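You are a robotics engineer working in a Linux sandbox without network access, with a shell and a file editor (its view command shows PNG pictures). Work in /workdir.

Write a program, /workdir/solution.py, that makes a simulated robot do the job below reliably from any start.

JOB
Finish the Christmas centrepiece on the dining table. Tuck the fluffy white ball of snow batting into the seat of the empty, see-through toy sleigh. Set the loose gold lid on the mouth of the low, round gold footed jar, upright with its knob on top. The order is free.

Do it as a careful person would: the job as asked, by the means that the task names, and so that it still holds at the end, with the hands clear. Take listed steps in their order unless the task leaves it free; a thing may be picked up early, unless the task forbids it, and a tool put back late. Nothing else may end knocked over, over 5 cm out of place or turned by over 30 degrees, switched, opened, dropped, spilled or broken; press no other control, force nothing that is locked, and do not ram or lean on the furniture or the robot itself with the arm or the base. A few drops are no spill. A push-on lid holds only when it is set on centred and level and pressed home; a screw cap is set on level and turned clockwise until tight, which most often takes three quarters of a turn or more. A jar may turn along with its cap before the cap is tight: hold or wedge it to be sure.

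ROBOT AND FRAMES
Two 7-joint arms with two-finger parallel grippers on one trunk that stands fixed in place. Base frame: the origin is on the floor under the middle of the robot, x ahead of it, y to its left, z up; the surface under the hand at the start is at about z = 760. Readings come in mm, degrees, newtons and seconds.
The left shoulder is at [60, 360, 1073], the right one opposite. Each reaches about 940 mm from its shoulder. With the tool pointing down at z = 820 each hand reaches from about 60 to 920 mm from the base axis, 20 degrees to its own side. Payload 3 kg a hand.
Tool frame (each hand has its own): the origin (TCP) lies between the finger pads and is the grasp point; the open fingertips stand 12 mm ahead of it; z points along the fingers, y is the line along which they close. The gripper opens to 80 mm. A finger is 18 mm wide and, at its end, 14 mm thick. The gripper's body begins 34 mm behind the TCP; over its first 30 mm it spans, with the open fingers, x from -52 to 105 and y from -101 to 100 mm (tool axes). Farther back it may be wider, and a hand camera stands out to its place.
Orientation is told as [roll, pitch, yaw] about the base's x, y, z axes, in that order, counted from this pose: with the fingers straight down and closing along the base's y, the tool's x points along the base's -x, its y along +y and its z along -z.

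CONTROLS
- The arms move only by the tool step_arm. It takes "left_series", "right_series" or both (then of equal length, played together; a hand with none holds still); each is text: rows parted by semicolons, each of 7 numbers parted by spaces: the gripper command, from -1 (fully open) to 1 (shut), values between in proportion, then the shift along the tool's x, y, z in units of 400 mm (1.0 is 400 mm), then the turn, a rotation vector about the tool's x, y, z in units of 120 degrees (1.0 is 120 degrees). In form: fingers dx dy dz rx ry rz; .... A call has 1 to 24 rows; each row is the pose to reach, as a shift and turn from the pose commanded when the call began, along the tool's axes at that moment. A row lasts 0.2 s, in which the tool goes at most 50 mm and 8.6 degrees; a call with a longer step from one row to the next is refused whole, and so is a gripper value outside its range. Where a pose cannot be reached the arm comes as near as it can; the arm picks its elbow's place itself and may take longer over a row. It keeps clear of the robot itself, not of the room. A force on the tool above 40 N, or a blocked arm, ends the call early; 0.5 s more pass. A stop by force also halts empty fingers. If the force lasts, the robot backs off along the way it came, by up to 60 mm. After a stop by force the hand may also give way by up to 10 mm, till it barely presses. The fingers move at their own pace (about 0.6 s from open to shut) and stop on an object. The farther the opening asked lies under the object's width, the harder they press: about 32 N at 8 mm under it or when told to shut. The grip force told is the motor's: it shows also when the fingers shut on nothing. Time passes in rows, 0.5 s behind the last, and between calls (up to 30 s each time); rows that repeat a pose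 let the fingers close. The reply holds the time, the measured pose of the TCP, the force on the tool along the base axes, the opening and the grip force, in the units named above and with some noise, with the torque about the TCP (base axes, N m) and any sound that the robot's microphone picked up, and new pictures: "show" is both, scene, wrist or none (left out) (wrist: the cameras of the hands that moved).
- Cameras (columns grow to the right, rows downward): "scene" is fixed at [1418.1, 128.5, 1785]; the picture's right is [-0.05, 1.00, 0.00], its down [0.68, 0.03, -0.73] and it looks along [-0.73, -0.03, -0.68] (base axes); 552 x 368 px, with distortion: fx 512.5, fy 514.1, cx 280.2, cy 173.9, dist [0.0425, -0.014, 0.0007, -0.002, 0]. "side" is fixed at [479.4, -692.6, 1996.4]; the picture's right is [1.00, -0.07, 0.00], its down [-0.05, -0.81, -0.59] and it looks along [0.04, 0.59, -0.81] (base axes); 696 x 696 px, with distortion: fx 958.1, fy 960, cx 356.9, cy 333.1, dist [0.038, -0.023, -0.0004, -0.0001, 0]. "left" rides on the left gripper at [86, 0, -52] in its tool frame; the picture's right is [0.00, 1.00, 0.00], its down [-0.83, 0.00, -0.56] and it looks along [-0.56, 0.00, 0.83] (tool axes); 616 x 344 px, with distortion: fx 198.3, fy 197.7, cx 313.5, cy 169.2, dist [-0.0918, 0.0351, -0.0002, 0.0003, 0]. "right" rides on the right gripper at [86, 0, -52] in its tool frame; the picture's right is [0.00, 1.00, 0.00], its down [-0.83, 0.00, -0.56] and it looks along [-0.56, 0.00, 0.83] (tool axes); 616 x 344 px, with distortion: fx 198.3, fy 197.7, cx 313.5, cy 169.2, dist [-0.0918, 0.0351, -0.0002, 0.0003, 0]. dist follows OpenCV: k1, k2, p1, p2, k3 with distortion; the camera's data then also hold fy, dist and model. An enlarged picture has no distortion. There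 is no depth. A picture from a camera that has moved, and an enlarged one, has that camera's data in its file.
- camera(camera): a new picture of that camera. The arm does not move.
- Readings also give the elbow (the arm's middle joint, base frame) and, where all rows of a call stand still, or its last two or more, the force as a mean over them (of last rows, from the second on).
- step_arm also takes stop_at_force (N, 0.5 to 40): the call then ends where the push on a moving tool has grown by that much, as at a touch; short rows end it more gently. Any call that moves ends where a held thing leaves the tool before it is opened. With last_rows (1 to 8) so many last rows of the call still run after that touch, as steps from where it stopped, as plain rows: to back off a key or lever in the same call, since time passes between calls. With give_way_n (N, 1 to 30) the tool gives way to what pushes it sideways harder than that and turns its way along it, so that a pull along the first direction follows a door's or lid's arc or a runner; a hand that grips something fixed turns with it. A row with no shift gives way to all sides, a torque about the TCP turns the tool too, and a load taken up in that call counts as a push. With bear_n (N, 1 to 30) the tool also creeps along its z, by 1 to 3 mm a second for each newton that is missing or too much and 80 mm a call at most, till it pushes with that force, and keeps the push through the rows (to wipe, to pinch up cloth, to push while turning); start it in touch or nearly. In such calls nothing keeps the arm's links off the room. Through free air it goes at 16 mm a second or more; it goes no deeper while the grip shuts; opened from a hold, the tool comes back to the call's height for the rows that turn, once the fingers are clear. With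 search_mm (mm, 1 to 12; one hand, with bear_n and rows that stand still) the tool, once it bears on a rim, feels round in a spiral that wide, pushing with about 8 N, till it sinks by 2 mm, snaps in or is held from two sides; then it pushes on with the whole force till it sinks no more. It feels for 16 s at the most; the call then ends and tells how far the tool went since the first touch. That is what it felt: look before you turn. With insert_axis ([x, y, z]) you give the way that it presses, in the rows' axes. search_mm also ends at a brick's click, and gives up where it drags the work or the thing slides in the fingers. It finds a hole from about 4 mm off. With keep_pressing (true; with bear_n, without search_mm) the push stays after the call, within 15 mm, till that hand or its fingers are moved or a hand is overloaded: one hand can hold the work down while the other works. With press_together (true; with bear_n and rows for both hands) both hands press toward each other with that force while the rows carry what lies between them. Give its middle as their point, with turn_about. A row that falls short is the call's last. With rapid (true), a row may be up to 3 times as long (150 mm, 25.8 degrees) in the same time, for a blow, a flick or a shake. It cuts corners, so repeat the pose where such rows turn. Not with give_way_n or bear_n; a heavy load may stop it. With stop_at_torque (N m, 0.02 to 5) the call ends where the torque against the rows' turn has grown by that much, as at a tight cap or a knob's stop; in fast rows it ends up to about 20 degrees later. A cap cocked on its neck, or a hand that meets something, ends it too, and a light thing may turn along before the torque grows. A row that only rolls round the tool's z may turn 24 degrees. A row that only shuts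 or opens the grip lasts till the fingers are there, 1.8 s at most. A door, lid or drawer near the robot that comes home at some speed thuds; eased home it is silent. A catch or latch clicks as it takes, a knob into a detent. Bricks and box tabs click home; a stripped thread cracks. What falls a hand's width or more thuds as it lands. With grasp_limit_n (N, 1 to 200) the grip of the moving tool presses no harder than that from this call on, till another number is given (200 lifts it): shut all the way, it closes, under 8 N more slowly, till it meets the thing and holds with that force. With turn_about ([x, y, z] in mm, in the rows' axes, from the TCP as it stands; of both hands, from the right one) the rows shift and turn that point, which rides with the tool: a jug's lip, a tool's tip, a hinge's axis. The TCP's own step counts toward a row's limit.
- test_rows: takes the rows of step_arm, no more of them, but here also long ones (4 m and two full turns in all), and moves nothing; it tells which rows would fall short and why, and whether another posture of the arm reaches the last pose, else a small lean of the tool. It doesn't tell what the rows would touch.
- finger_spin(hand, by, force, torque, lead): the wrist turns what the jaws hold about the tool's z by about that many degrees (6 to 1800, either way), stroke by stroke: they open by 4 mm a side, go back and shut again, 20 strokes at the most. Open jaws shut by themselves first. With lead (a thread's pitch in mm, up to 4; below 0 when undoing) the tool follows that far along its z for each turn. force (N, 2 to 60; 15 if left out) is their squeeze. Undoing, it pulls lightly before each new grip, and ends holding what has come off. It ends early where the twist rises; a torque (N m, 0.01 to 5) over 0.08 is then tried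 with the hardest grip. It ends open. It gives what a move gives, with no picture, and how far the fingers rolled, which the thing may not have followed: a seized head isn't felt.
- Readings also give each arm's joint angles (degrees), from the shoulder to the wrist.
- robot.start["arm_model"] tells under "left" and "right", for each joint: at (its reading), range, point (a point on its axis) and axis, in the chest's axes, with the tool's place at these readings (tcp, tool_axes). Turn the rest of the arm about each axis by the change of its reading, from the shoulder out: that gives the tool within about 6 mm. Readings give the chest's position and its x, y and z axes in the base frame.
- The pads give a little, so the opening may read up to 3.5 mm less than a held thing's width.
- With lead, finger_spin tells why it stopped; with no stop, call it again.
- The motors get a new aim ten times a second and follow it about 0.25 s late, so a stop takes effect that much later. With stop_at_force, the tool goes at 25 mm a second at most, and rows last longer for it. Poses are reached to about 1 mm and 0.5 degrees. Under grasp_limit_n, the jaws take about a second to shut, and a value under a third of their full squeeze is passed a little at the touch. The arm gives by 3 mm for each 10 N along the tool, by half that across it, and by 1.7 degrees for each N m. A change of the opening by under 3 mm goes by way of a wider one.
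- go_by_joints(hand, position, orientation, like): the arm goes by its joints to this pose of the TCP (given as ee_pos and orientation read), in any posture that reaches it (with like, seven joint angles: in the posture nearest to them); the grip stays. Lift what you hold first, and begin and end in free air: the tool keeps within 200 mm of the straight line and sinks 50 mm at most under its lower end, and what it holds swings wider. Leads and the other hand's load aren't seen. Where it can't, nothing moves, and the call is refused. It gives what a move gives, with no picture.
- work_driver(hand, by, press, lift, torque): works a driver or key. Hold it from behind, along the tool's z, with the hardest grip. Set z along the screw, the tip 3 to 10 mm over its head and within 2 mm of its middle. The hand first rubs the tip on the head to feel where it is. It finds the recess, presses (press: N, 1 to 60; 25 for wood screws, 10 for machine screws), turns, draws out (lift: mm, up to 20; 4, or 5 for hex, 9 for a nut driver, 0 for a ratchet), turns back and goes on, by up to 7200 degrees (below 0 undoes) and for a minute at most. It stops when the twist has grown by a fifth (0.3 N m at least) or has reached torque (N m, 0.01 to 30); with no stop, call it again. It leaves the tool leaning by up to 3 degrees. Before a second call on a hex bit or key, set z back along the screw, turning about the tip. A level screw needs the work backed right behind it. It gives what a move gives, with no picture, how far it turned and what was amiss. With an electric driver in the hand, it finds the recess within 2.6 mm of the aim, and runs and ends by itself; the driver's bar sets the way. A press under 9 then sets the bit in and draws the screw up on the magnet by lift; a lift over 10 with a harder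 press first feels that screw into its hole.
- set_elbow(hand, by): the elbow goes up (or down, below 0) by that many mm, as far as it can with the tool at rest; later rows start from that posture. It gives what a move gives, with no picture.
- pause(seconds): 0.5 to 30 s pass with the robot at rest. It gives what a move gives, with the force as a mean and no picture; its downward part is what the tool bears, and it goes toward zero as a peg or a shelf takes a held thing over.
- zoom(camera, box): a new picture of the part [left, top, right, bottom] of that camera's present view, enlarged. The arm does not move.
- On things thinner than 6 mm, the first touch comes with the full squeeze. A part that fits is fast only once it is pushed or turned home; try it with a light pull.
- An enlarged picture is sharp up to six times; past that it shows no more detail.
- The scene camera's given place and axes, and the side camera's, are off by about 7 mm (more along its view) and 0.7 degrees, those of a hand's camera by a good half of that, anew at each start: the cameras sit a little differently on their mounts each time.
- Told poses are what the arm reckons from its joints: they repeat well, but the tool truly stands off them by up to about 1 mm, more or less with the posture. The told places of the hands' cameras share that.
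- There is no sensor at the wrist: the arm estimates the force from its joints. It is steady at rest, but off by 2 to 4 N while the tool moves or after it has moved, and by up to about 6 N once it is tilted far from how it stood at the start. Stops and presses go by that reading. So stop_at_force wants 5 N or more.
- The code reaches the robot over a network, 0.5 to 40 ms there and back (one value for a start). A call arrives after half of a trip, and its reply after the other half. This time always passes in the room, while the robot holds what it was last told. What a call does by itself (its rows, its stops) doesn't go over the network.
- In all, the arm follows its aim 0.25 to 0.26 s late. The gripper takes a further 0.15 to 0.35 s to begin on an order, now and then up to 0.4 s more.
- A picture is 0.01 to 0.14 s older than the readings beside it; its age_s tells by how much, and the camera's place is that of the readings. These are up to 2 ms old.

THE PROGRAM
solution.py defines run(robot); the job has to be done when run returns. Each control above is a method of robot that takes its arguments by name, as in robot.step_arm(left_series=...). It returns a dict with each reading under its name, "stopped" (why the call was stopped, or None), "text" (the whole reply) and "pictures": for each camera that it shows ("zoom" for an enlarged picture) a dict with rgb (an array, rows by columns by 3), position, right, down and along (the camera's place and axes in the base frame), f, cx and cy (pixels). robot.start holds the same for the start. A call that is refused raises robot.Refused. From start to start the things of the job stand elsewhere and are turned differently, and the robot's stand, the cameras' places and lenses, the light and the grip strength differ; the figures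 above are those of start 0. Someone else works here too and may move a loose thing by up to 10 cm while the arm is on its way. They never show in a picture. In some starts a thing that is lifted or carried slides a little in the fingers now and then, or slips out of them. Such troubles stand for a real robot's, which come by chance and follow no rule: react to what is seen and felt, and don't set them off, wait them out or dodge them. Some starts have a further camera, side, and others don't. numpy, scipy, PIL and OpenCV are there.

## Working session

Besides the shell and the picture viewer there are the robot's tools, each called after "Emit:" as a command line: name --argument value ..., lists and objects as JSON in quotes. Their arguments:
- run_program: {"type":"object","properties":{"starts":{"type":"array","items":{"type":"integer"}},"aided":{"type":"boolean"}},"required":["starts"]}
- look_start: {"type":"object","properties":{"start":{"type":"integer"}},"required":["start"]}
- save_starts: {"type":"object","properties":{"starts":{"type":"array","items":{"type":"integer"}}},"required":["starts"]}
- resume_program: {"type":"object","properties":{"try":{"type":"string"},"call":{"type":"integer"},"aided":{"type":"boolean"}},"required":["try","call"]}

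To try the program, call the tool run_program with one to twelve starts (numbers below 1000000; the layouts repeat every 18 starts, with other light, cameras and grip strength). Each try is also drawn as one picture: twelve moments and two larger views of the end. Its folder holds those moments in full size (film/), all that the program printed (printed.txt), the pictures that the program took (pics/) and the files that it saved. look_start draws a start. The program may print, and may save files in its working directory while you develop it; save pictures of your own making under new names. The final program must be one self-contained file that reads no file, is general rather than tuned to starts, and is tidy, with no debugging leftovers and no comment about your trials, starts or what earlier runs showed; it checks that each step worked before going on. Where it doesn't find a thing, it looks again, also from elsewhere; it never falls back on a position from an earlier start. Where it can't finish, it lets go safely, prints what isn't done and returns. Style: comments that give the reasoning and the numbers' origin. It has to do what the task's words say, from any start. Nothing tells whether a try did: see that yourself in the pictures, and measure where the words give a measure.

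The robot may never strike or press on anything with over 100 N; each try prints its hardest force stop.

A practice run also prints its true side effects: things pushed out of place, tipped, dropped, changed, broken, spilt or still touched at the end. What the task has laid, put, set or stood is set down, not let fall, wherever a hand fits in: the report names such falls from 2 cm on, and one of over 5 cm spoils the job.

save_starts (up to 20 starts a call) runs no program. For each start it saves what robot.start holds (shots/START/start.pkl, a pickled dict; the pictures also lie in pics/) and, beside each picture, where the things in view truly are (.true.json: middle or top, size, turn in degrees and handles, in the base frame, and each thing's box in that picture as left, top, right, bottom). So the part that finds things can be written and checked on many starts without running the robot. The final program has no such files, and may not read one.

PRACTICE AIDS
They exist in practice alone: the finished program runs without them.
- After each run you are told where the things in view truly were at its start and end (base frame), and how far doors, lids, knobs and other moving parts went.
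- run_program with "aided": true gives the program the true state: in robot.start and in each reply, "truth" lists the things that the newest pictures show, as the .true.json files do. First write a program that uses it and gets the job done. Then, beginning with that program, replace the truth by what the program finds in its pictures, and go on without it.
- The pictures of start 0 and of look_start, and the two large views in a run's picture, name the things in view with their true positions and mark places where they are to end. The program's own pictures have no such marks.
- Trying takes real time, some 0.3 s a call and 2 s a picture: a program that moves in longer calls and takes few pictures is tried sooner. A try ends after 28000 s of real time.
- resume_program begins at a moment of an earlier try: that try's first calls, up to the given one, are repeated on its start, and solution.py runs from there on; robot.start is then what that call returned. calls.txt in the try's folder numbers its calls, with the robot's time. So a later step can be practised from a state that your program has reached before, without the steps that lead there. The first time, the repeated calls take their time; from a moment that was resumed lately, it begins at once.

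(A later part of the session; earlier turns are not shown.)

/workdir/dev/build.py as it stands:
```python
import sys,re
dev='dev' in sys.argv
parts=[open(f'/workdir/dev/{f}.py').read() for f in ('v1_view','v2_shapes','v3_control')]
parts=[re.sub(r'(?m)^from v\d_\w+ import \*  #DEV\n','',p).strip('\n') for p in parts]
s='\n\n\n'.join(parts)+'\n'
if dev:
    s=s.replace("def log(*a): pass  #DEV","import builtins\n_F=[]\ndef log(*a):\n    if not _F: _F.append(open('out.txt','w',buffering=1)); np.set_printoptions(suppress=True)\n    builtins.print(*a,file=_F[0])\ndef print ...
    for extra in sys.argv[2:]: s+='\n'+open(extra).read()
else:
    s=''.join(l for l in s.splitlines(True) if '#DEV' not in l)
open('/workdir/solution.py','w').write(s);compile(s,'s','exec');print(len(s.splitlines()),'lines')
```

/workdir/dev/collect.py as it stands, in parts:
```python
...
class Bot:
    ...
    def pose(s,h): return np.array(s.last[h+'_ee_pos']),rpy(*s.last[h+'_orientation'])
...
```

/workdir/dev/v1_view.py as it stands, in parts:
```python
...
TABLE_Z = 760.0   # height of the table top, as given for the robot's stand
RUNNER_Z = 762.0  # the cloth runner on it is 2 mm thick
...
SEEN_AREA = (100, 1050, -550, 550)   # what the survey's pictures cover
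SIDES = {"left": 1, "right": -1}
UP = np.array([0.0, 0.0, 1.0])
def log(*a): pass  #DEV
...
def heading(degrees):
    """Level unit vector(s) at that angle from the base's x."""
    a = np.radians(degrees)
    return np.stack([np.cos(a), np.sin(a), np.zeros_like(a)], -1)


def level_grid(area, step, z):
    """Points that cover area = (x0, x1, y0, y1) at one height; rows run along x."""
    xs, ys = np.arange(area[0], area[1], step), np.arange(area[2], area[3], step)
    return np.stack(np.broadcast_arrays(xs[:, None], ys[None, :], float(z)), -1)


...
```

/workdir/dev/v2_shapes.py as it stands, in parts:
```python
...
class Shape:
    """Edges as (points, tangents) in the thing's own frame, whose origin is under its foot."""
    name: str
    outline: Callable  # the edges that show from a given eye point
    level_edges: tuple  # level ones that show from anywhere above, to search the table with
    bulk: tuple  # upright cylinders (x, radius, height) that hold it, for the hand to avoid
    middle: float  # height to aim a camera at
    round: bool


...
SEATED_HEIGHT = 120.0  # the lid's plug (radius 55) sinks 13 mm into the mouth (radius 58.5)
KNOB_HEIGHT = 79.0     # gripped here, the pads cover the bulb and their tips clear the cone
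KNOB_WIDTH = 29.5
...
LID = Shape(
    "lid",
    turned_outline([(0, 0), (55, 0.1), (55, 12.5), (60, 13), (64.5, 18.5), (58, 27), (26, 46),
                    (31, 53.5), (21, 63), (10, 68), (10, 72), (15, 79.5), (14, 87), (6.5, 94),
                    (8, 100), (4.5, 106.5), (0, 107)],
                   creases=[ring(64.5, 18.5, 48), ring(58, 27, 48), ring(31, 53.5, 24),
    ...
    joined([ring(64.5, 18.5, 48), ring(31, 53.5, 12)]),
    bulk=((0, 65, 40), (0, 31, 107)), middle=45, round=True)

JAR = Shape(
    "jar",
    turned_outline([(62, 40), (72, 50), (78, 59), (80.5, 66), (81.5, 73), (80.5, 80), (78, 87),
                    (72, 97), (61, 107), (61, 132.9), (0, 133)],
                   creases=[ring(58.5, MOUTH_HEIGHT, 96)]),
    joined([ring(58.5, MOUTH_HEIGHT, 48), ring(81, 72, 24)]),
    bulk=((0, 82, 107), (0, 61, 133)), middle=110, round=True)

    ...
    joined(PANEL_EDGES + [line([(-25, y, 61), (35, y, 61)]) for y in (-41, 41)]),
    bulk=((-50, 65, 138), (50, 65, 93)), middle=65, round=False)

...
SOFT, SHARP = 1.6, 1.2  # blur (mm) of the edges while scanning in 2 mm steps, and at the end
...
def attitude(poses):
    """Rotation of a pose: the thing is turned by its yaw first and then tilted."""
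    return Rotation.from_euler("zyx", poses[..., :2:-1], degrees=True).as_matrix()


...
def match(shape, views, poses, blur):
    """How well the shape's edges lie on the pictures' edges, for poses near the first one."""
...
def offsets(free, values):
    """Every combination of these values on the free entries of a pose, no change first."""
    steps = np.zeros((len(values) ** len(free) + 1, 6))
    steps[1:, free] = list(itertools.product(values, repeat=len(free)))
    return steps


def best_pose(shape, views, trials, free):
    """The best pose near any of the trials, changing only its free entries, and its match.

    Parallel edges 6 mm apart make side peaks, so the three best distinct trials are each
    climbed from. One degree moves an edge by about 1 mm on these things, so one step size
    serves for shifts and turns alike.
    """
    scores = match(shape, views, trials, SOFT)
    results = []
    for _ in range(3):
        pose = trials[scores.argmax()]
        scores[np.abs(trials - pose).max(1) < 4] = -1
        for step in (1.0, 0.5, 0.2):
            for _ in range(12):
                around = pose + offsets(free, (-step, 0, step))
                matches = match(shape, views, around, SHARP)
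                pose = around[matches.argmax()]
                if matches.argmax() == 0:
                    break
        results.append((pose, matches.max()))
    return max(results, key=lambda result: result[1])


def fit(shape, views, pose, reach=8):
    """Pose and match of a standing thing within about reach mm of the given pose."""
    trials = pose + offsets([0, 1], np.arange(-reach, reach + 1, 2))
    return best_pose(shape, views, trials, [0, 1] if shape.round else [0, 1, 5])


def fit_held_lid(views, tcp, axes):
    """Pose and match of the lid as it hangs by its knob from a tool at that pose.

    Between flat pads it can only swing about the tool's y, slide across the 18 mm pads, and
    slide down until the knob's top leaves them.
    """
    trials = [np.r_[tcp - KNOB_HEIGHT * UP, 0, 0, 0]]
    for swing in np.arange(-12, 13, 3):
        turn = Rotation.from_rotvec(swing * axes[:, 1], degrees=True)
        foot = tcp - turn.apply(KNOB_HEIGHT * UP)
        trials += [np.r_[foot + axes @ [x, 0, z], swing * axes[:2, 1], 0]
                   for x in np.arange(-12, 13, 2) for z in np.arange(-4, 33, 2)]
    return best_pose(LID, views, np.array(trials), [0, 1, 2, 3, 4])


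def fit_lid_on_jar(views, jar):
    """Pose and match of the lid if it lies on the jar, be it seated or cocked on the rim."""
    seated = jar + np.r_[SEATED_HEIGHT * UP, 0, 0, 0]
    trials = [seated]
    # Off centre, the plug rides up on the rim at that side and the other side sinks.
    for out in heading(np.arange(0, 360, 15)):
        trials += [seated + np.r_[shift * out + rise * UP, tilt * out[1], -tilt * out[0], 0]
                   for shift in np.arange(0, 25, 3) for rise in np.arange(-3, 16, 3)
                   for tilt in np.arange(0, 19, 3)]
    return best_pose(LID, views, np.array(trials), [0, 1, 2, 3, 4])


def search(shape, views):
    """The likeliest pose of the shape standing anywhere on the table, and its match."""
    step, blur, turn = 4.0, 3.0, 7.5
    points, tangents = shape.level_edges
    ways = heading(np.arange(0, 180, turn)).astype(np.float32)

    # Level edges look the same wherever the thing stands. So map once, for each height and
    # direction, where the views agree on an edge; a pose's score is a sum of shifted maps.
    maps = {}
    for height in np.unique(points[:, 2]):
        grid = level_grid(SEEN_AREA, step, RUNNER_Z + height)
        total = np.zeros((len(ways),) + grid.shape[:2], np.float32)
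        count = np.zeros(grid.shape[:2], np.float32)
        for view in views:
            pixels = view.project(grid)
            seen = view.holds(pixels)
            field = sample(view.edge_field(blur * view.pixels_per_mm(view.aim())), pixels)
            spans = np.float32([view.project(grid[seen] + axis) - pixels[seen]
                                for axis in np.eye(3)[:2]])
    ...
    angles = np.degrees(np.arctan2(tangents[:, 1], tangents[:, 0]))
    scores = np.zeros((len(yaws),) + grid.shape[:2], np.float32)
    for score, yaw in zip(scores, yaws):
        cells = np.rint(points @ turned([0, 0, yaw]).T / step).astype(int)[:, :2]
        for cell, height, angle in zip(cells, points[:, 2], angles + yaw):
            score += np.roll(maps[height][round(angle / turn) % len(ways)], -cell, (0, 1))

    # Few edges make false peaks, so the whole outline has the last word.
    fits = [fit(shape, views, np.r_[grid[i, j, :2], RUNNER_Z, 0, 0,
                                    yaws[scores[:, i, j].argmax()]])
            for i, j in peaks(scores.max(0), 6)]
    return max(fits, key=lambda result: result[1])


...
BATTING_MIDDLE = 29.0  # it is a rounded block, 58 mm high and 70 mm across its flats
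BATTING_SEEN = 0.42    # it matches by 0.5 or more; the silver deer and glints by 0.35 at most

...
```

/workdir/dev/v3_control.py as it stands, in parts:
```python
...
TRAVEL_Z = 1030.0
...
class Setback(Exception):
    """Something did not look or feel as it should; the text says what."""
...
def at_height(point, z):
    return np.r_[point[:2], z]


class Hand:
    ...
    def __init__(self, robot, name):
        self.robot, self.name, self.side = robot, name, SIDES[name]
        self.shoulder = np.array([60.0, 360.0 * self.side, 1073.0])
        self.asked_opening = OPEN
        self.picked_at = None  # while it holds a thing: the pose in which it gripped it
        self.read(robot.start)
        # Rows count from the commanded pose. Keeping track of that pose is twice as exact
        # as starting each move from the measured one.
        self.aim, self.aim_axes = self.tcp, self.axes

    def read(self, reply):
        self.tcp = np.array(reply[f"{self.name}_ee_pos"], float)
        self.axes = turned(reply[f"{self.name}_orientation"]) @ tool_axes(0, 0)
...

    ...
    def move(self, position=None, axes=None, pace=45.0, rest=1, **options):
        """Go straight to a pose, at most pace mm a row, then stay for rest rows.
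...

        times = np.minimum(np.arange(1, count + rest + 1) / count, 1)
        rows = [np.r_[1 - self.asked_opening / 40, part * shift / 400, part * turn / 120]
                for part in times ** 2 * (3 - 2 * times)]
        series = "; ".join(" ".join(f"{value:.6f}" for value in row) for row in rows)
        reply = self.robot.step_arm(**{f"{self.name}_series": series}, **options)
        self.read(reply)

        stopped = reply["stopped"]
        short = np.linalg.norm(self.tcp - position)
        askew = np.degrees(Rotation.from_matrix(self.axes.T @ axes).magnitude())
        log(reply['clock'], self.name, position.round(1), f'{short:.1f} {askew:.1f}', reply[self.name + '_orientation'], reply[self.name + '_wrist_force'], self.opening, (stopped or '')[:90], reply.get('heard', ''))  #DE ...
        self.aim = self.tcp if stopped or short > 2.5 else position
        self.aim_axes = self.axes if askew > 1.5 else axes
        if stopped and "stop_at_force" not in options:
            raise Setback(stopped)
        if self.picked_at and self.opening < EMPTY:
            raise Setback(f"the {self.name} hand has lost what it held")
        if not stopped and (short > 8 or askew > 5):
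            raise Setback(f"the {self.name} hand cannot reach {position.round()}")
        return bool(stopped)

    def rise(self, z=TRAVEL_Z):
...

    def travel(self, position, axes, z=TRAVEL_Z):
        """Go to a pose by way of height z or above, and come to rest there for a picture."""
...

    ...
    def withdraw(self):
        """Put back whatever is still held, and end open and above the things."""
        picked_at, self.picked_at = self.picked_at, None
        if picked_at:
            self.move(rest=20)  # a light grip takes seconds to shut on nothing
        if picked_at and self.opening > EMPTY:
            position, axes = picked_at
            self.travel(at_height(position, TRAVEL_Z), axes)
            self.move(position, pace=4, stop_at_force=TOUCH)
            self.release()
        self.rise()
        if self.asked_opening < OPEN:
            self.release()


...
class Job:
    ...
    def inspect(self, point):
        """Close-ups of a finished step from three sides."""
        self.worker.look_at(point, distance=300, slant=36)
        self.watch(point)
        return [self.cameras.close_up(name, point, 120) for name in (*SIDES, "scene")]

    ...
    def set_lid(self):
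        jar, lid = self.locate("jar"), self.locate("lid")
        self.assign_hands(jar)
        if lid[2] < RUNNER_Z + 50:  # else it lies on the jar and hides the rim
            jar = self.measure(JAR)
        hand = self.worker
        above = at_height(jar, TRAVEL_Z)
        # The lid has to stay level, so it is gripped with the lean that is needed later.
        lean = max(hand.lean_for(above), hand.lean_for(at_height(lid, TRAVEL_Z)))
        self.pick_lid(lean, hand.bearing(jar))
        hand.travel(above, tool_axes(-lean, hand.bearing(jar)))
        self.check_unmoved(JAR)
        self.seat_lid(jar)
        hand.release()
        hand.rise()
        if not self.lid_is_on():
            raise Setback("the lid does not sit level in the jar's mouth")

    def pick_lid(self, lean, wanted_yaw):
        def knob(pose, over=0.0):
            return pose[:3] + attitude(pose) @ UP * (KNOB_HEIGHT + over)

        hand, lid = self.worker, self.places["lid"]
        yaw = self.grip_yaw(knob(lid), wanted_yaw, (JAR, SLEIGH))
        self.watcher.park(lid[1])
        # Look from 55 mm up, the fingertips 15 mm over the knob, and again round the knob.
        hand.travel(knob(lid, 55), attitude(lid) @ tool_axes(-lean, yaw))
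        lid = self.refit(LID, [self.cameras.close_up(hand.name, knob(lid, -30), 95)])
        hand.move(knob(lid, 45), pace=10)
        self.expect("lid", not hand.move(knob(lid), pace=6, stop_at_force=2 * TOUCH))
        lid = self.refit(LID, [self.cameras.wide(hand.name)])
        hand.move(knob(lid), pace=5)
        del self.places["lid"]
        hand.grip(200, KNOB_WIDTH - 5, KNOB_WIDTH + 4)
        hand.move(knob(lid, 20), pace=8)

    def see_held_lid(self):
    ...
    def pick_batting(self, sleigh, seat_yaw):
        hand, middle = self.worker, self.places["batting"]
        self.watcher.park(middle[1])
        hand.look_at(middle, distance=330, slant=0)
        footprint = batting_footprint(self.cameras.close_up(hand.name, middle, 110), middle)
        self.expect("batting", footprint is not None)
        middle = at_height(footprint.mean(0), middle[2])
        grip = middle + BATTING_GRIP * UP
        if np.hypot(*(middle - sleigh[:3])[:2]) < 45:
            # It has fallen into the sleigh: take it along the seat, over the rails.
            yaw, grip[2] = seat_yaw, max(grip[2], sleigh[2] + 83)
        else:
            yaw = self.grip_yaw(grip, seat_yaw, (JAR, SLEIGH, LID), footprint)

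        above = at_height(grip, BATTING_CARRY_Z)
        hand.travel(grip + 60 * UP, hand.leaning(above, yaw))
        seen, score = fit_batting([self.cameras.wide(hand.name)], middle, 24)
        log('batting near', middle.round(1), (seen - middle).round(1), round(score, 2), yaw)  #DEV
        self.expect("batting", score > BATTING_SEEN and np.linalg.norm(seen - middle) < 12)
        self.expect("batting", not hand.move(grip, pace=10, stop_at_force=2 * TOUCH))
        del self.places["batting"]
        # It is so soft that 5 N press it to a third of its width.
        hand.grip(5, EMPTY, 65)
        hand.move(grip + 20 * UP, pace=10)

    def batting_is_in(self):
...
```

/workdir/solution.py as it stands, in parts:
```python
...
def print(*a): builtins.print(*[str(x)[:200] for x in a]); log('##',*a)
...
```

```bash
cd /workdir/dev; cat > ed.py <<'E'
def edit(f,*pairs):
    s=open('/workdir/dev/'+f).read()
    for a,b in zip(pairs[::2],pairs[1::2]):
        if isinstance(a,tuple):
            i=s.index(a[0]);j=s.index(a[1],i);s=s[:i]+b+s[j:]
        else:
            assert s.count(a)==1,(s.count(a),a);s=s.replace(a,b)
    open('/workdir/dev/'+f,'w').write(s)
E
python - <<'E'
from ed import edit
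edit('v2_shapes.py',
"[(0, 0), (55, 0.1), (55, 12.5), (60, 13), (64.5, 18.5), (58, 27), (26, 46),\n                    (31, 53.5), (21, 63), (10, 68), (10, 72), (15, 79.5), (14, 87), (6.5, 94),\n                    (8, 100), (4.5, 106.5), (0, 107)],",
"[(0, 0), (54, 0.1), (55, 12.5), (60, 13), (64.5, 18.5), (58, 27), (26, 46),\n                    (31, 53.5), (21, 63), (10, 68), (10, 72), (15, 79.5), (14, 87), (6.5, 94),\n                    (8, 100), (4.5, 106.5), (0, 107)],",
"KNOB_HEIGHT = 79.0 ","KNOB_HEIGHT = 80.0 ",
"    middle: float  # height to aim a camera at\n","    floor: float  # the z that it stands on\n    middle: float  # height to aim a camera at\n",
"middle=45, round=True","floor=TABLE_Z, middle=45, round=True",
"middle=110, round=True","floor=RUNNER_Z, middle=110, round=True",
"middle=65, round=False","floor=RUNNER_Z, middle=65, round=False",
"level_grid(SEEN_AREA, step, RUNNER_Z + height)","level_grid(SEEN_AREA, step, shape.floor + height)",
"np.r_[grid[i, j, :2], RUNNER_Z, 0, 0,","np.r_[grid[i, j, :2], shape.floor, 0, 0,",
"so the three best distinct","so the four best distinct",
"""    scores = match(shape, views, trials, SOFT)
    results = []
    for _ in range(3):""","""    scores = np.concatenate([match(shape, views, np.vstack([trials[0], batch]), SOFT)[1:]
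                             for batch in np.array_split(trials, 1 + len(trials) // 500)])
    results = []
    for _ in range(4):""",
("def fit_held_lid","def search(shape"),'''def fit_held_lid(views, tcp, axes):
    """Pose and match of the lid as it hangs by its knob from a tool at that pose.

    The knob stays between the pads. It can swing either way there, slide across their 18 mm,
    and slide down until its top leaves them.
    """
    slides = np.array([axes @ [x, 0, z] for x in np.arange(-10, 11, 2.5)
                       for z in np.arange(-5, 31, 2.5)])
    trials = [np.r_[tcp - KNOB_HEIGHT * UP, 0, 0, 0]]
    for swing in offsets([3, 4], np.arange(-10, 11, 2.5))[1:]:
        feet = tcp - attitude(swing) @ UP * KNOB_HEIGHT + slides
        trials += [np.r_[foot, swing[3:]] for foot in feet]
    return best_pose(LID, views, np.array(trials), [0, 1, 2, 3, 4])


def fit_lid_on_jar(views, jar):
    """Pose and match of the lid if it lies on the jar, be it seated or cocked on the rim."""
    seated = jar + np.r_[SEATED_HEIGHT * UP, 0, 0, 0]
    # The lid's rings also fit an empty jar's. But that matches by over 0.7 itself, and by
    # under 0.4 with its rim covered.
    if fit(JAR, views, jar)[1] > 0.6:
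        return seated, 0.0
    trials = [seated]
    # Off centre, the plug rides up on the rim at that side and the other side sinks.
    for out in heading(np.arange(0, 360, 15)):
        trials += [seated + np.r_[shift * out + rise * UP, tilt * out[1], -tilt * out[0], 0]
                   for shift in np.arange(0, 25, 3) for rise in np.arange(-3, 16, 3)
                   for tilt in np.arange(0, 19, 3)]
    return best_pose(LID, views, np.array(trials), [0, 1, 2, 3, 4])


''',
"BATTING_SEEN = 0.42    # it matches by 0.5 or more; the silver deer and glints by 0.35 at most","BATTING_SEEN = 0.38    # it matches by 0.45 or more; the silver deer and glints by 0.3 at most")
edit('v3_control.py',
'''        self.read(robot.start)
        # Rows count from the commanded pose. Keeping track of that pose is twice as exact
        # as starting each move from the measured one.
        self.aim, self.aim_axes = self.tcp, self.axes
''','''        self.read(robot.start)
        self.aim, self.aim_axes = self.tcp, self.axes  # the commanded pose, where rows begin
''',
("        stopped = reply[\"stopped\"]","        log(reply"),'''        stopped = reply["stopped"]
        twist = Rotation.from_matrix(self.axes @ axes.T)
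        short, askew = np.linalg.norm(self.tcp - position), np.degrees(twist.magnitude())
''',
("        self.aim = self.tcp if stopped","        if stopped and"),'''        # The commanded pose is not told. It is normally the one just asked for, and the
        # measured one scatters round it by 0.5 mm; but a stop of either hand resets it. So
        # believe the measurement by a third, or fully if the move was cut short.
        belief = 1.0 if stopped or short > 3 else 1 / 3
        self.aim = position + belief * (self.tcp - position)
        self.aim_axes = Rotation.from_rotvec(belief * twist.as_rotvec()).as_matrix() @ axes
''',
'''            self.travel(at_height(position, TRAVEL_Z), axes)
''','''            if np.hypot(*(position - self.aim)[:2]) > 5:
                self.travel(at_height(position, TRAVEL_Z), axes)
''',
'''        hand.move(knob(lid, 20), pace=8)
''','''        hand.rise()
        if hand.opening < KNOB_WIDTH - 5:
            raise Setback("the lid has slid to the tip of its knob")
''',
'''        hand.move(grip + 20 * UP, pace=10)
''','',
'''"""Close-ups of a finished step from three sides."""''','''"""Close-ups of a finished step from two sides."""''',
'''for name in (*SIDES, "scene")]''','''for name in SIDES]''')
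E
python build.py dev
cat > /workdir/dev/sum.sh <<'E'
#!/bin/bash
# compact digest of the logs of one batch
for d in /workdir/runs/$1*; do echo "== $(basename $d)"; grep -v "^[0-9.]* \(left\|right\) \|^{'left\|^batting \[" $d/out.txt | sed 's/  */ /g; s/, 0.0, 0.0, 0.0//g; s/ 0\. 0\. 0\. \]/]/g; s/\[ /[/g' | cut -c1-110 | tr '\n' ';'; echo; done
E
chmod +x sum.sh
```

```text
1108 lines
```

Emit:
run_program --starts '[1,2,3,6,8,9,12,14]'

```text
start 1: the program ran to its end; ended at 155 s after 81 calls; force stops 0; side effects: none; picture: runs/009_start1/film.png
truly, at the start (base frame, mm): tuft of snow batting middle [431.0, -250.0, 789.0]; left sleigh seat top [758.0, -148.0, 795.0], turned -115.0 degrees; jar lid middle [335.0, -121.0, 813.0], turned 8.0 degrees; footed jar middle [740.0, 52.0, 829.0], turned -90.0 degrees; domed urn lid middle [876.0, -420.0, 1281.0], turned -90.0 degrees; tall brass urn middle [876.0, -420.0, 993.0], turned -90.0 degrees; deer figurine middle [727.0, 211.0, 846.0], turned -127.0 degrees; hammered ball ornament middle [637.0, -563.0, 798.0], turned -49.0 degrees; hammered ball ornament middle [616.0, -197.0, 798.0], turned -120.0 degrees
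truly, at the end (base frame, mm): tuft of snow batting middle [758.0, -147.0, 824.0]; left sleigh seat top [758.0, -148.0, 795.0], turned -115.0 degrees; jar lid middle [741.0, 53.0, 935.0], turned 8.0 degrees; footed jar middle [740.0, 52.0, 829.0], turned -90.0 degrees; glitter bauble middle [396.0, 713.0, 1035.0], turned -11.0 degrees; hammered ball ornament middle [637.0, -563.0, 798.0], turned -49.0 degrees; hammered ball ornament middle [616.0, -197.0, 798.0], turned -120.0 degrees
truly, parts that move: lantern door turns from 0 (shut) to 120 (open) degrees: 0 at the start, 0 to 0 on the way, 0 at the end

start 2: the program ran to its end; ended at 147 s after 80 calls; force stops 0; side effects: none; picture: runs/009_start2/film.png
truly, at the start (base frame, mm): tuft of snow batting middle [381.0, -200.0, 789.0]; left sleigh seat top [708.0, -98.0, 795.0], turned -115.0 degrees; jar lid middle [310.0, 33.0, 813.0], turned 47.0 degrees; footed jar middle [690.0, 102.0, 829.0], turned -90.0 degrees; domed urn lid middle [826.0, -370.0, 1281.0], turned -90.0 degrees; hammered ball ornament middle [566.0, -147.0, 798.0], turned -120.0 degrees; tall brass urn middle [826.0, -370.0, 993.0], turned -90.0 degrees; deer figurine middle [677.0, 261.0, 846.0], turned -127.0 degrees; toy sleigh middle [707.0, -99.0, 831.0], turned -115.0 degrees; table runner middle [696.0, -363.0, 761.0], its own corners [[522.0, 555.0, 761.0], [522.0, -1276.0, 761.0], [867.0, -1279.0, 761.0], [867.0, 552.0, 761.0]], 100% lying open; hammered ball ornament middle [587.0, -513.0, 798.0], turned -49.0 degrees
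truly, at the end (base frame, mm): tuft of snow batting middle [708.0, -100.0, 824.0]; left sleigh seat top [708.0, -98.0, 795.0], turned -115.0 degrees; jar lid middle [690.0, 102.0, 935.0], turned 47.0 degrees; footed jar middle [690.0, 102.0, 828.0], turned -90.0 degrees; hammered ball ornament middle [587.0, -513.0, 798.0], turned -49.0 degrees; glitter bauble middle [346.0, 763.0, 1035.0], turned -11.0 degrees; hammered ball ornament middle [566.0, -147.0, 798.0], turned -120.0 degrees; deer figurine middle [677.0, 261.0, 846.0], turned -127.0 degrees; tall brass urn middle [826.0, -370.0, 993.0], turned -90.0 degrees; domed urn lid middle [826.0, -370.0, 1281.0], turned -90.0 degrees; table runner middle [696.0, -363.0, 761.0], its own corners [[522.0, 555.0, 761.0], [522.0, -1276.0, 761.0], [867.0, -1279.0, 761.0], [867.0, 552.0, 761.0]], 100% lying open
truly, parts that move: lantern door turns from 0 (shut) to 120 (open) degrees: 0 at the start, 0 to 0 on the way, 0 at the end

start 3: the program ran to its end; ended at 150 s after 81 calls; force stops 0; side effects: none; picture: runs/009_start3/film.png
truly, at the start (base frame, mm): tuft of snow batting middle [381.0, -200.0, 789.0]; left sleigh seat top [708.0, -98.0, 795.0], turned -115.0 degrees; jar lid middle [267.0, -54.0, 813.0], turned -121.0 degrees; footed jar middle [690.0, 102.0, 829.0], turned -90.0 degrees; hammered ball ornament middle [566.0, -147.0, 798.0], turned -120.0 degrees; deer figurine middle [677.0, 261.0, 846.0], turned -127.0 degrees; domed urn lid middle [826.0, -370.0, 1281.0], turned -90.0 degrees; tall brass urn middle [825.0, -370.0, 993.0], turned -90.0 degrees; toy sleigh middle [707.0, -99.0, 831.0], turned -115.0 degrees; table runner middle [696.0, -363.0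, 761.0], its own corners [[523.0, 555.0, 761.0], [522.0, -1277.0, 761.0], [867.0, -1279.0, 761.0], [868.0, 552.0, 761.0]], 100% lying open; hammered ball ornament middle [587.0, -513.0, 798.0], turned -49.0 degrees
truly, at the end (base frame, mm): tuft of snow batting middle [709.0, -97.0, 824.0]; left sleigh seat top [708.0, -98.0, 795.0], turned -115.0 degrees; jar lid middle [690.0, 102.0, 935.0], turned -121.0 degrees; footed jar middle [690.0, 102.0, 829.0], turned -90.0 degrees; hammered ball ornament middle [587.0, -513.0, 798.0], turned -49.0 degrees; glitter bauble middle [346.0, 763.0, 1035.0], turned -11.0 degrees; hammered ball ornament middle [566.0, -147.0, 798.0], turned -120.0 degrees; deer figurine middle [677.0, 261.0, 846.0], turned -127.0 degrees; tall brass urn middle [825.0, -370.0, 993.0], turned -90.0 degrees; domed urn lid middle [826.0, -370.0, 1281.0], turned -90.0 degrees; table runner middle [696.0, -363.0, 761.0], its own corners [[523.0, 555.0, 761.0], [522.0, -1277.0, 761.0], [867.0, -1279.0, 761.0], [868.0, 552.0, 761.0]], 100% lying open
truly, parts that move: lantern door turns from 0 (shut) to 120 (open) degrees: 0 at the start, 0 to 0 on the way, 0 at the end

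start 6: the program ran to its end; ended at 215 s after 121 calls; force stops 0; side effects: none; picture: runs/009_start6/film.png
truly, at the start (base frame, mm): tuft of snow batting middle [481.0, -250.0, 789.0]; left sleigh seat top [808.0, -148.0, 795.0], turned -115.0 degrees; jar lid middle [461.0, -73.0, 813.0], turned -39.0 degrees; footed jar middle [790.0, 52.0, 829.0], turned -90.0 degrees; hammered ball ornament middle [666.0, -197.0, 798.0], turned -120.0 degrees; deer figurine middle [777.0, 211.0, 846.0], turned -127.0 degrees
truly, at the end (base frame, mm): tuft of snow batting middle [807.0, -146.0, 824.0]; left sleigh seat top [807.0, -148.0, 795.0], turned -115.0 degrees; jar lid middle [790.0, 53.0, 935.0], turned -37.0 degrees; footed jar middle [790.0, 52.0, 829.0], turned -90.0 degrees; hammered ball ornament middle [687.0, -563.0, 798.0], turned -49.0 degrees; hammered ball ornament middle [666.0, -197.0, 798.0], turned -120.0 degrees
truly, parts that move: lantern door turns from 0 (shut) to 120 (open) degrees: 0 at the start, 0 to 0 on the way, 0 at the end
Setback: stopped in row 11 (left hand): the held thing left the tool; the commanded pose is now the measured one

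start 8: the program ran to its end; ended at 148 s after 83 calls; force stops 0; side effects: none; picture: runs/009_start8/film.png
truly, at the start (base frame, mm): tuft of snow batting middle [481.0, -200.0, 789.0]; left sleigh seat top [808.0, -98.0, 795.0], turned -115.0 degrees; jar lid middle [525.0, 93.0, 813.0], turned -39.0 degrees; footed jar middle [790.0, 102.0, 829.0], turned -90.0 degrees; hammered ball ornament middle [666.0, -147.0, 798.0], turned -120.0 degrees; domed urn lid middle [926.0, -370.0, 1281.0], turned -90.0 degrees; tall brass urn middle [925.0, -370.0, 993.0], turned -90.0 degrees; toy sleigh middle [807.0, -99.0, 831.0], turned -115.0 degrees; hammered ball ornament middle [687.0, -513.0, 798.0], turned -49.0 degrees; table runner middle [796.0, -363.0, 761.0], its own corners [[623.0, 555.0, 761.0], [622.0, -1277.0, 761.0], [967.0, -1279.0, 761.0], [968.0, 552.0, 761.0]], 100% lying open; deer figurine middle [777.0, 261.0, 846.0], turned -127.0 degrees
truly, at the end (base frame, mm): tuft of snow batting middle [808.0, -96.0, 824.0]; jar lid middle [790.0, 102.0, 935.0], turned -39.0 degrees; footed jar middle [790.0, 102.0, 829.0], turned -90.0 degrees; glitter bauble middle [446.0, 763.0, 1035.0], turned -11.0 degrees; hammered ball ornament middle [687.0, -513.0, 798.0], turned -49.0 degrees
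truly, parts that move: lantern door turns from 0 (shut) to 120 (open) degrees: 0 at the start, 0 to 0 on the way, 0 at the end

start 9: the program ran to its end; ended at 152 s after 84 calls; force stops 0; side effects: none; picture: runs/009_start9/film.png
truly, at the start (base frame, mm): tuft of snow batting middle [431.0, -250.0, 789.0]; left sleigh seat top [758.0, -148.0, 795.0], turned -115.0 degrees; jar lid middle [408.0, -82.0, 813.0], turned 134.0 degrees; footed jar middle [740.0, 52.0, 829.0], turned -90.0 degrees; domed urn lid middle [876.0, -420.0, 1281.0], turned -90.0 degrees; hammered ball ornament middle [616.0, -197.0, 798.0], turned -120.0 degrees; deer figurine middle [727.0, 211.0, 846.0], turned -127.0 degrees
truly, at the end (base frame, mm): tuft of snow batting middle [758.0, -146.0, 824.0]; left sleigh seat top [758.0, -148.0, 795.0], turned -115.0 degrees; jar lid middle [742.0, 52.0, 935.0], turned 134.0 degrees; footed jar middle [740.0, 52.0, 828.0], turned -90.0 degrees; glitter bauble middle [396.0, 713.0, 1035.0], turned -11.0 degrees; hammered ball ornament middle [637.0, -563.0, 798.0], turned -49.0 degrees; hammered ball ornament middle [616.0, -197.0, 798.0], turned -120.0 degrees
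truly, parts that move: lantern door turns from 0 (shut) to 120 (open) degrees: 0 at the start, 0 to 0 on the way, 0 at the end

start 12: the program ran to its end; ended at 195 s after 110 calls; force stops 0; side effects: none; picture: runs/009_start12/film.png
truly, at the start (base frame, mm): tuft of snow batting middle [431.0, -200.0, 789.0]; left sleigh seat top [758.0, -98.0, 795.0], turned -115.0 degrees; jar lid middle [380.0, 50.0, 813.0], turned 150.0 degrees; footed jar middle [740.0, 102.0, 829.0], turned -90.0 degrees; domed urn lid middle [876.0, -370.0, 1281.0], turned -90.0 degrees; hammered ball ornament middle [616.0, -147.0, 798.0], turned -120.0 degrees; deer figurine middle [727.0, 261.0, 846.0], turned -127.0 degrees; tall brass urn middle [875.0, -370.0, 993.0], turned -90.0 degrees
truly, at the end (base frame, mm): tuft of snow batting middle [759.0, -96.0, 824.0]; left sleigh seat top [758.0, -98.0, 795.0], turned -115.0 degrees; jar lid middle [741.0, 102.0, 935.0], turned 150.0 degrees; footed jar middle [740.0, 102.0, 828.0], turned -90.0 degrees; glitter bauble middle [396.0, 763.0, 1035.0], turned -11.0 degrees; hammered ball ornament middle [637.0, -513.0, 798.0], turned -49.0 degrees; hammered ball ornament middle [616.0, -147.0, 798.0], turned -120.0 degrees
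truly, parts that move: lantern door turns from 0 (shut) to 120 (open) degrees: 0 at the start, 0 to 0 on the way, 0 at the end
Setback: the lid is no longer where it was seen

start 14: the program ran to its end; ended at 150 s after 81 calls; force stops 0; side effects: none; picture: runs/009_start14/film.png
truly, at the start (base frame, mm): tuft of snow batting middle [431.0, -250.0, 789.0]; left sleigh seat top [758.0, -148.0, 795.0], turned -115.0 degrees; jar lid middle [409.0, -41.0, 813.0], turned -132.0 degrees; footed jar middle [740.0, 52.0, 829.0], turned -90.0 degrees; domed urn lid middle [876.0, -420.0, 1281.0], turned -90.0 degrees; tall brass urn middle [875.0, -420.0, 993.0], turned -90.0 degrees; hammered ball ornament middle [616.0, -197.0, 798.0], turned -120.0 degrees; deer figurine middle [727.0, 211.0, 846.0], turned -127.0 degrees; toy sleigh middle [757.0, -149.0, 831.0], turned -115.0 degrees; hammered ball ornament middle [637.0, -563.0, 798.0], turned -49.0 degrees; table runner middle [746.0, -413.0, 761.0], its own corners [[573.0, 505.0, 761.0], [572.0, -1327.0, 761.0], [917.0, -1329.0, 761.0], [917.0, 502.0, 761.0]], 100% lying open
truly, at the end (base frame, mm): tuft of snow batting middle [760.0, -147.0, 824.0]; left sleigh seat top [761.0, -149.0, 795.0], turned -115.0 degrees; jar lid middle [742.0, 52.0, 935.0], turned -132.0 degrees; footed jar middle [740.0, 52.0, 829.0], turned -90.0 degrees; glitter bauble middle [396.0, 713.0, 1035.0], turned -11.0 degrees; hammered ball ornament middle [637.0, -563.0, 798.0], turned -49.0 degrees; hammered ball ornament middle [616.0, -197.0, 798.0], turned -120.0 degrees
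truly, parts that move: lantern door turns from 0 (shut) to 120 (open) degrees: 0 at the start, 0 to 0 on the way, 0 at the end
```

```bash
cd /workdir; cat > dev/stats.py <<'E'
import glob,re,sys,collections,numpy as np
S=collections.defaultdict(list)
num=lambda s:[float(x) for x in re.findall(r'-?\d+\.?\d*(?:e-?\d+)?',s)]
for pat in sys.argv[1:]:
  for d in sorted(glob.glob(f'/workdir/runs/{pat}*/out.txt')):
    n=d.split('/')[-2];add=lambda k,v:S[k].append((v,n))
    for l in open(d):
        v=num(l)
        if l.startswith('survey'):
            k=l.split()[1];add('survey '+k,v[3] if k=='batting' else max(v[6::7]))
        elif l.startswith('refit'): add(' '.join(l.split()[:2]),v[-1])
        elif l.startswith('unmoved'): k=' '.join(l.split()[:2]);add(k,v[-1]);add(k+' off',max(map(abs,v[:6])))
        elif l.startswith('held'): add('held',v[-1]);add('hang',-v[-2]);add('held tilt',round(np.hypot(v[3],v[4]),1))
        elif l.startswith('depth'): add('felt',v[0]);add('seen',v[1])
        elif l.startswith('lid on'): add('lid on',v[-1]);add('lid on xy',round(np.hypot(*v[:2]),1));add('lid on z',v[2]);add('lid on tilt',round(np.hypot(*v[3:5]),1))
        elif l.startswith('footprint'): add('fp contrast',v[0]);add('fp area',v[1])
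        elif l.startswith('batting near'): add('near',v[-2]);add('near off',round(np.hypot(v[3],v[4]),1));add('yaw',v[-1])
        elif l.startswith('batting in'): add('in',v[-1]);add('in x',v[0]);add('in y',v[1]);add('in z',v[2])
        elif l.startswith("{'left"):
            for k,x in zip(('cal l','cal r','cal s'),re.findall(r"': (?:np.int64\()?(\d+)",l)): add(k,int(x))
        elif re.match(r'[\d.]+ (left|right)',l):
            if 'stopped' not in l: add('short',v[4]);add('askew',v[5]);add('force',round(np.linalg.norm(v[9:12]),1))
            elif 'as much as' not in l and 'changed by' not in l: print(n,l[:150].strip())
for k,a in S.items():
    a.sort();print(f'{k:18s} n={len(a):3d} low',[float(x[0]) for x in a[:3]],a[0][1],'med',a[len(a)//2][0],'high',[float(x[0]) for x in a[-3:]],a[-1][1])
E
python dev/stats.py 009; tail -22 runs/009_start14/out.txt | cut -c1-130
```

```text
009_start6 62.5 left [ 460.8  -72.4 1030. ] 21.5 0.1 [0.1, -7.0, -23.0] [1.8, -1.1, -0.5] 0.0 stopped in row 11 (left hand): the held thing left the tool; the co
short              n=440 low [0.1, 0.1, 0.1] 009_start1 med 0.5 high [1.7, 1.8, 1.8] 009_start6
askew              n=440 low [0.0, 0.0, 0.0] 009_start1 med 0.1 high [0.4, 0.5, 0.6] 009_start9
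force              n=440 low [0.2, 0.3, 0.4] 009_start8 med 1.6 high [4.8, 5.2, 5.2] 009_start8
cal l              n=  8 low [561.0, 672.0, 794.0] 009_start2 med 872 high [933.0, 1004.0, 1116.0] 009_start6
cal r              n=  8 low [831.0, 919.0, 925.0] 009_start2 med 1040 high [1150.0, 1217.0, 1228.0] 009_start8
cal s              n=  8 low [60.0, 150.0, 162.0] 009_start9 med 168 high [213.0, 224.0, 232.0] 009_start1
survey jar         n=  8 low [0.73, 0.75, 0.77] 009_start8 med 0.79 high [0.81, 0.81, 0.85] 009_start2
survey sleigh      n=  8 low [0.61, 0.62, 0.63] 009_start8 med 0.65 high [0.66, 0.67, 0.68] 009_start1
survey lid         n= 10 low [0.55, 0.58, 0.59] 009_start2 med 0.63 high [0.65, 0.7, 0.71] 009_start9
survey batting     n=  8 low [0.47, 0.47, 0.49] 009_start14 med 0.52 high [0.52, 0.53, 0.57] 009_start8
refit jar          n= 10 low [0.9, 0.91, 0.91] 009_start6 med 0.95 high [0.99, 1.0, 1.01] 009_start2
refit lid          n= 19 low [0.09, 0.47, 0.52] 009_start12 med 0.56 high [0.67, 0.68, 0.71] 009_start9
unmoved jar        n=  8 low [0.61, 0.64, 0.66] 009_start6 med 0.68 high [0.71, 0.75, 0.76] 009_start2
unmoved jar off    n=  8 low [0.5, 0.5, 0.7] 009_start6 med 1.2 high [1.3, 1.5, 3.2] 009_start14
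held               n= 26 low [0.44, 0.45, 0.46] 009_start3 med 0.52 high [0.61, 0.61, 0.63] 009_start1
hang               n= 26 low [78.9, 79.2, 79.4] 009_start8 med 80.5 high [86.4, 86.7, 87.0] 009_start12
held tilt          n= 26 low [0.0, 0.0, 0.1] 009_start3 med 0.9 high [1.6, 1.7, 1.8] 009_start12
felt               n=  8 low [-1.7, -1.5, -1.4] 009_start12 med 0.4 high [0.4, 0.7, 0.9] 009_start8
seen               n=  8 low [-1.4, -1.2, -1.2] 009_start12 med -0.4 high [-0.3, 0.3, 0.5] 009_start1
lid on             n=  8 low [0.54, 0.55, 0.56] 009_start8 med 0.58 high [0.58, 0.59, 0.59] 009_start6
lid on xy          n=  8 low [0.2, 0.2, 0.5] 009_start12 med 0.6 high [0.9, 1.1, 1.2] 009_start9
lid on z           n=  8 low [-0.7, -0.5, -0.2] 009_start2 med -0.2 high [0.0, 0.6, 1.3] 009_start14
lid on tilt        n=  8 low [0.1, 0.1, 0.2] 009_start14 med 0.3 high [0.3, 0.4, 0.5] 009_start8
refit sleigh       n= 16 low [0.61, 0.64, 0.64] 009_start2 med 0.71 high [0.78, 0.79, 0.8] 009_start9
fp contrast        n=  8 low [0.55, 0.56, 0.56] 009_start2 med 0.57 high [0.58, 0.58, 0.6] 009_start9
fp area            n=  8 low [4887.0, 4937.0, 4941.0] 009_start12 med 5009.0 high [5014.0, 5122.0, 5169.0] 009_start2
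near               n=  8 low [0.78, 0.78, 0.78] 009_start1 med 0.79 high [0.79, 0.8, 0.8] 009_start6
near off           n=  8 low [1.3, 1.3, 1.3] 009_start12 med 1.4 high [1.6, 2.2, 3.3] 009_start14
yaw                n=  8 low [63.80000000000001, 64.0, 64.0] 009_start9 med 64.39999999999998 high [64.5, 64.89999999999998, 65.89999999999998] 009_start14
unmoved sleigh     n=  8 low [0.73, 0.75, 0.75] 009_start8 med 0.76 high [0.79, 0.81, 0.83] 009_start9
unmoved sleigh off n=  8 low [2.0, 2.9, 3.2] 009_start14 med 3.3 high [3.7, 3.7, 4.1] 009_start6
in                 n=  8 low [0.6, 0.61, 0.62] 009_start14 med 0.62 high [0.62, 0.62, 0.62] 009_start8
in x               n=  8 low [0.9, 1.1, 1.6] 009_start12 med 2.7 high [2.8, 3.0, 5.2] 009_start2
in y               n=  8 low [-4.8, -4.2, -3.8] 009_start8 med -3.3 high [-2.8, -2.6, -2.0] 009_start3
in z               n=  8 low [3.0, 3.5, 3.6] 009_start14 med 4.7 high [5.4, 5.5, 5.6] 009_start8
101.8 right [ 430.3 -248.2  865. ] 0.3 0.1 [0.1, 0.0, 65.8] [0.3, 0.2, 1.4] 80.0  
batting near [ 430.3 -248.2  789. ] [-0.8 -3.2  0. ] 0.78 65.89999999999998
105.3 right [ 430.3 -248.2  805. ] 1.0 0.1 [0.1, 0.0, 65.8] [-0.2, -1.2, 2.4] 80.0  
110.8 right [ 430.1 -248.4  805.1] 0.7 0.1 [0.0, 0.0, 65.8] [-0.7, -1.7, 2.3] 24.4  
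112.1 right [ 430.  -248.5  805.2] 0.4 0.1 [0.0, 0.0, 65.8] [-0.7, -1.9, 2.0] 24.4  
114.8 right [ 429.9 -248.6  965. ] 0.9 0.1 [0.0, 0.1, 65.8] [-0.9, 0.3, 0.3] 19.4  
118.7 right [ 759.2 -146.7  965. ] 1.1 0.1 [0.0, 0.1, 65.8] [-0.6, -0.2, 1.2] 19.4  
122.5 left [ 551.9    3.5 1095.4] 1.1 0.2 [-0.1, -30.2, -35.8] [-0.1, -0.4, 0.0] 80.0  
unmoved sleigh [ 0.  0.  0.  0.  0. -2.] 0.76
124.4 right [ 759.2 -146.7  905. ] 0.8 0.1 [0.0, 0.1, 65.8] [-1.3, -2.0, 2.2] 19.4  
128.2 right [ 759.2 -146.7  840. ] 0.2 0.1 [0.0, 0.1, 65.8] [-1.1, -0.3, 1.9] 19.4  
131.1 right [ 759.2 -146.6  840. ] 0.2 0.1 [0.0, 0.1, 65.9] [-0.9, -1.5, 1.6] 43.8  
132.9 right [ 759.2 -146.7  848. ] 0.6 0.1 [0.0, 0.1, 65.9] [-0.4, -0.2, -1.0] 44.4  
134.4 right [ 759.1 -146.6  847.8] 0.4 0.0 [0.0, 0.1, 65.9] [-0.7, -0.3, -1.1] 80.0  
136.8 right [ 759.1 -146.6  965. ] 0.4 0.0 [0.0, 0.1, 65.9] [0.1, -0.5, 0.1] 80.0  
138.3 right [ 759.1 -146.7 1030. ] 0.5 0.0 [0.0, 0.1, 65.9] [1.8, 0.3, 0.8] 80.0  
141.2 right [ 680.2 -170.8 1030.4] 0.6 0.2 [0.2, -10.0, 17.0] [1.1, -0.1, 0.4] 80.0  
142.5 left [ 551.9    3.5 1062.4] 0.3 0.2 [-0.1, -30.1, -35.8] [0.9, -2.7, -0.6] 80.0  
refit sleigh [ 761.4 -147.9  762.     0.     0.   244.7] 0.71
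batting in [ 1.6 -3.8  3. ] 0.6
146.4 left [ 420.  400. 1100.] 0.5 0.1 [0.1, -0.1, 0.0] [0.8, -0.9, -0.2] 80.0  
149.7 right [ 420. -400. 1100.] 0.3 0.3 [-0.2, -0.2, 0.2] [-0.2, -0.2, -1.0] 80.0  
```

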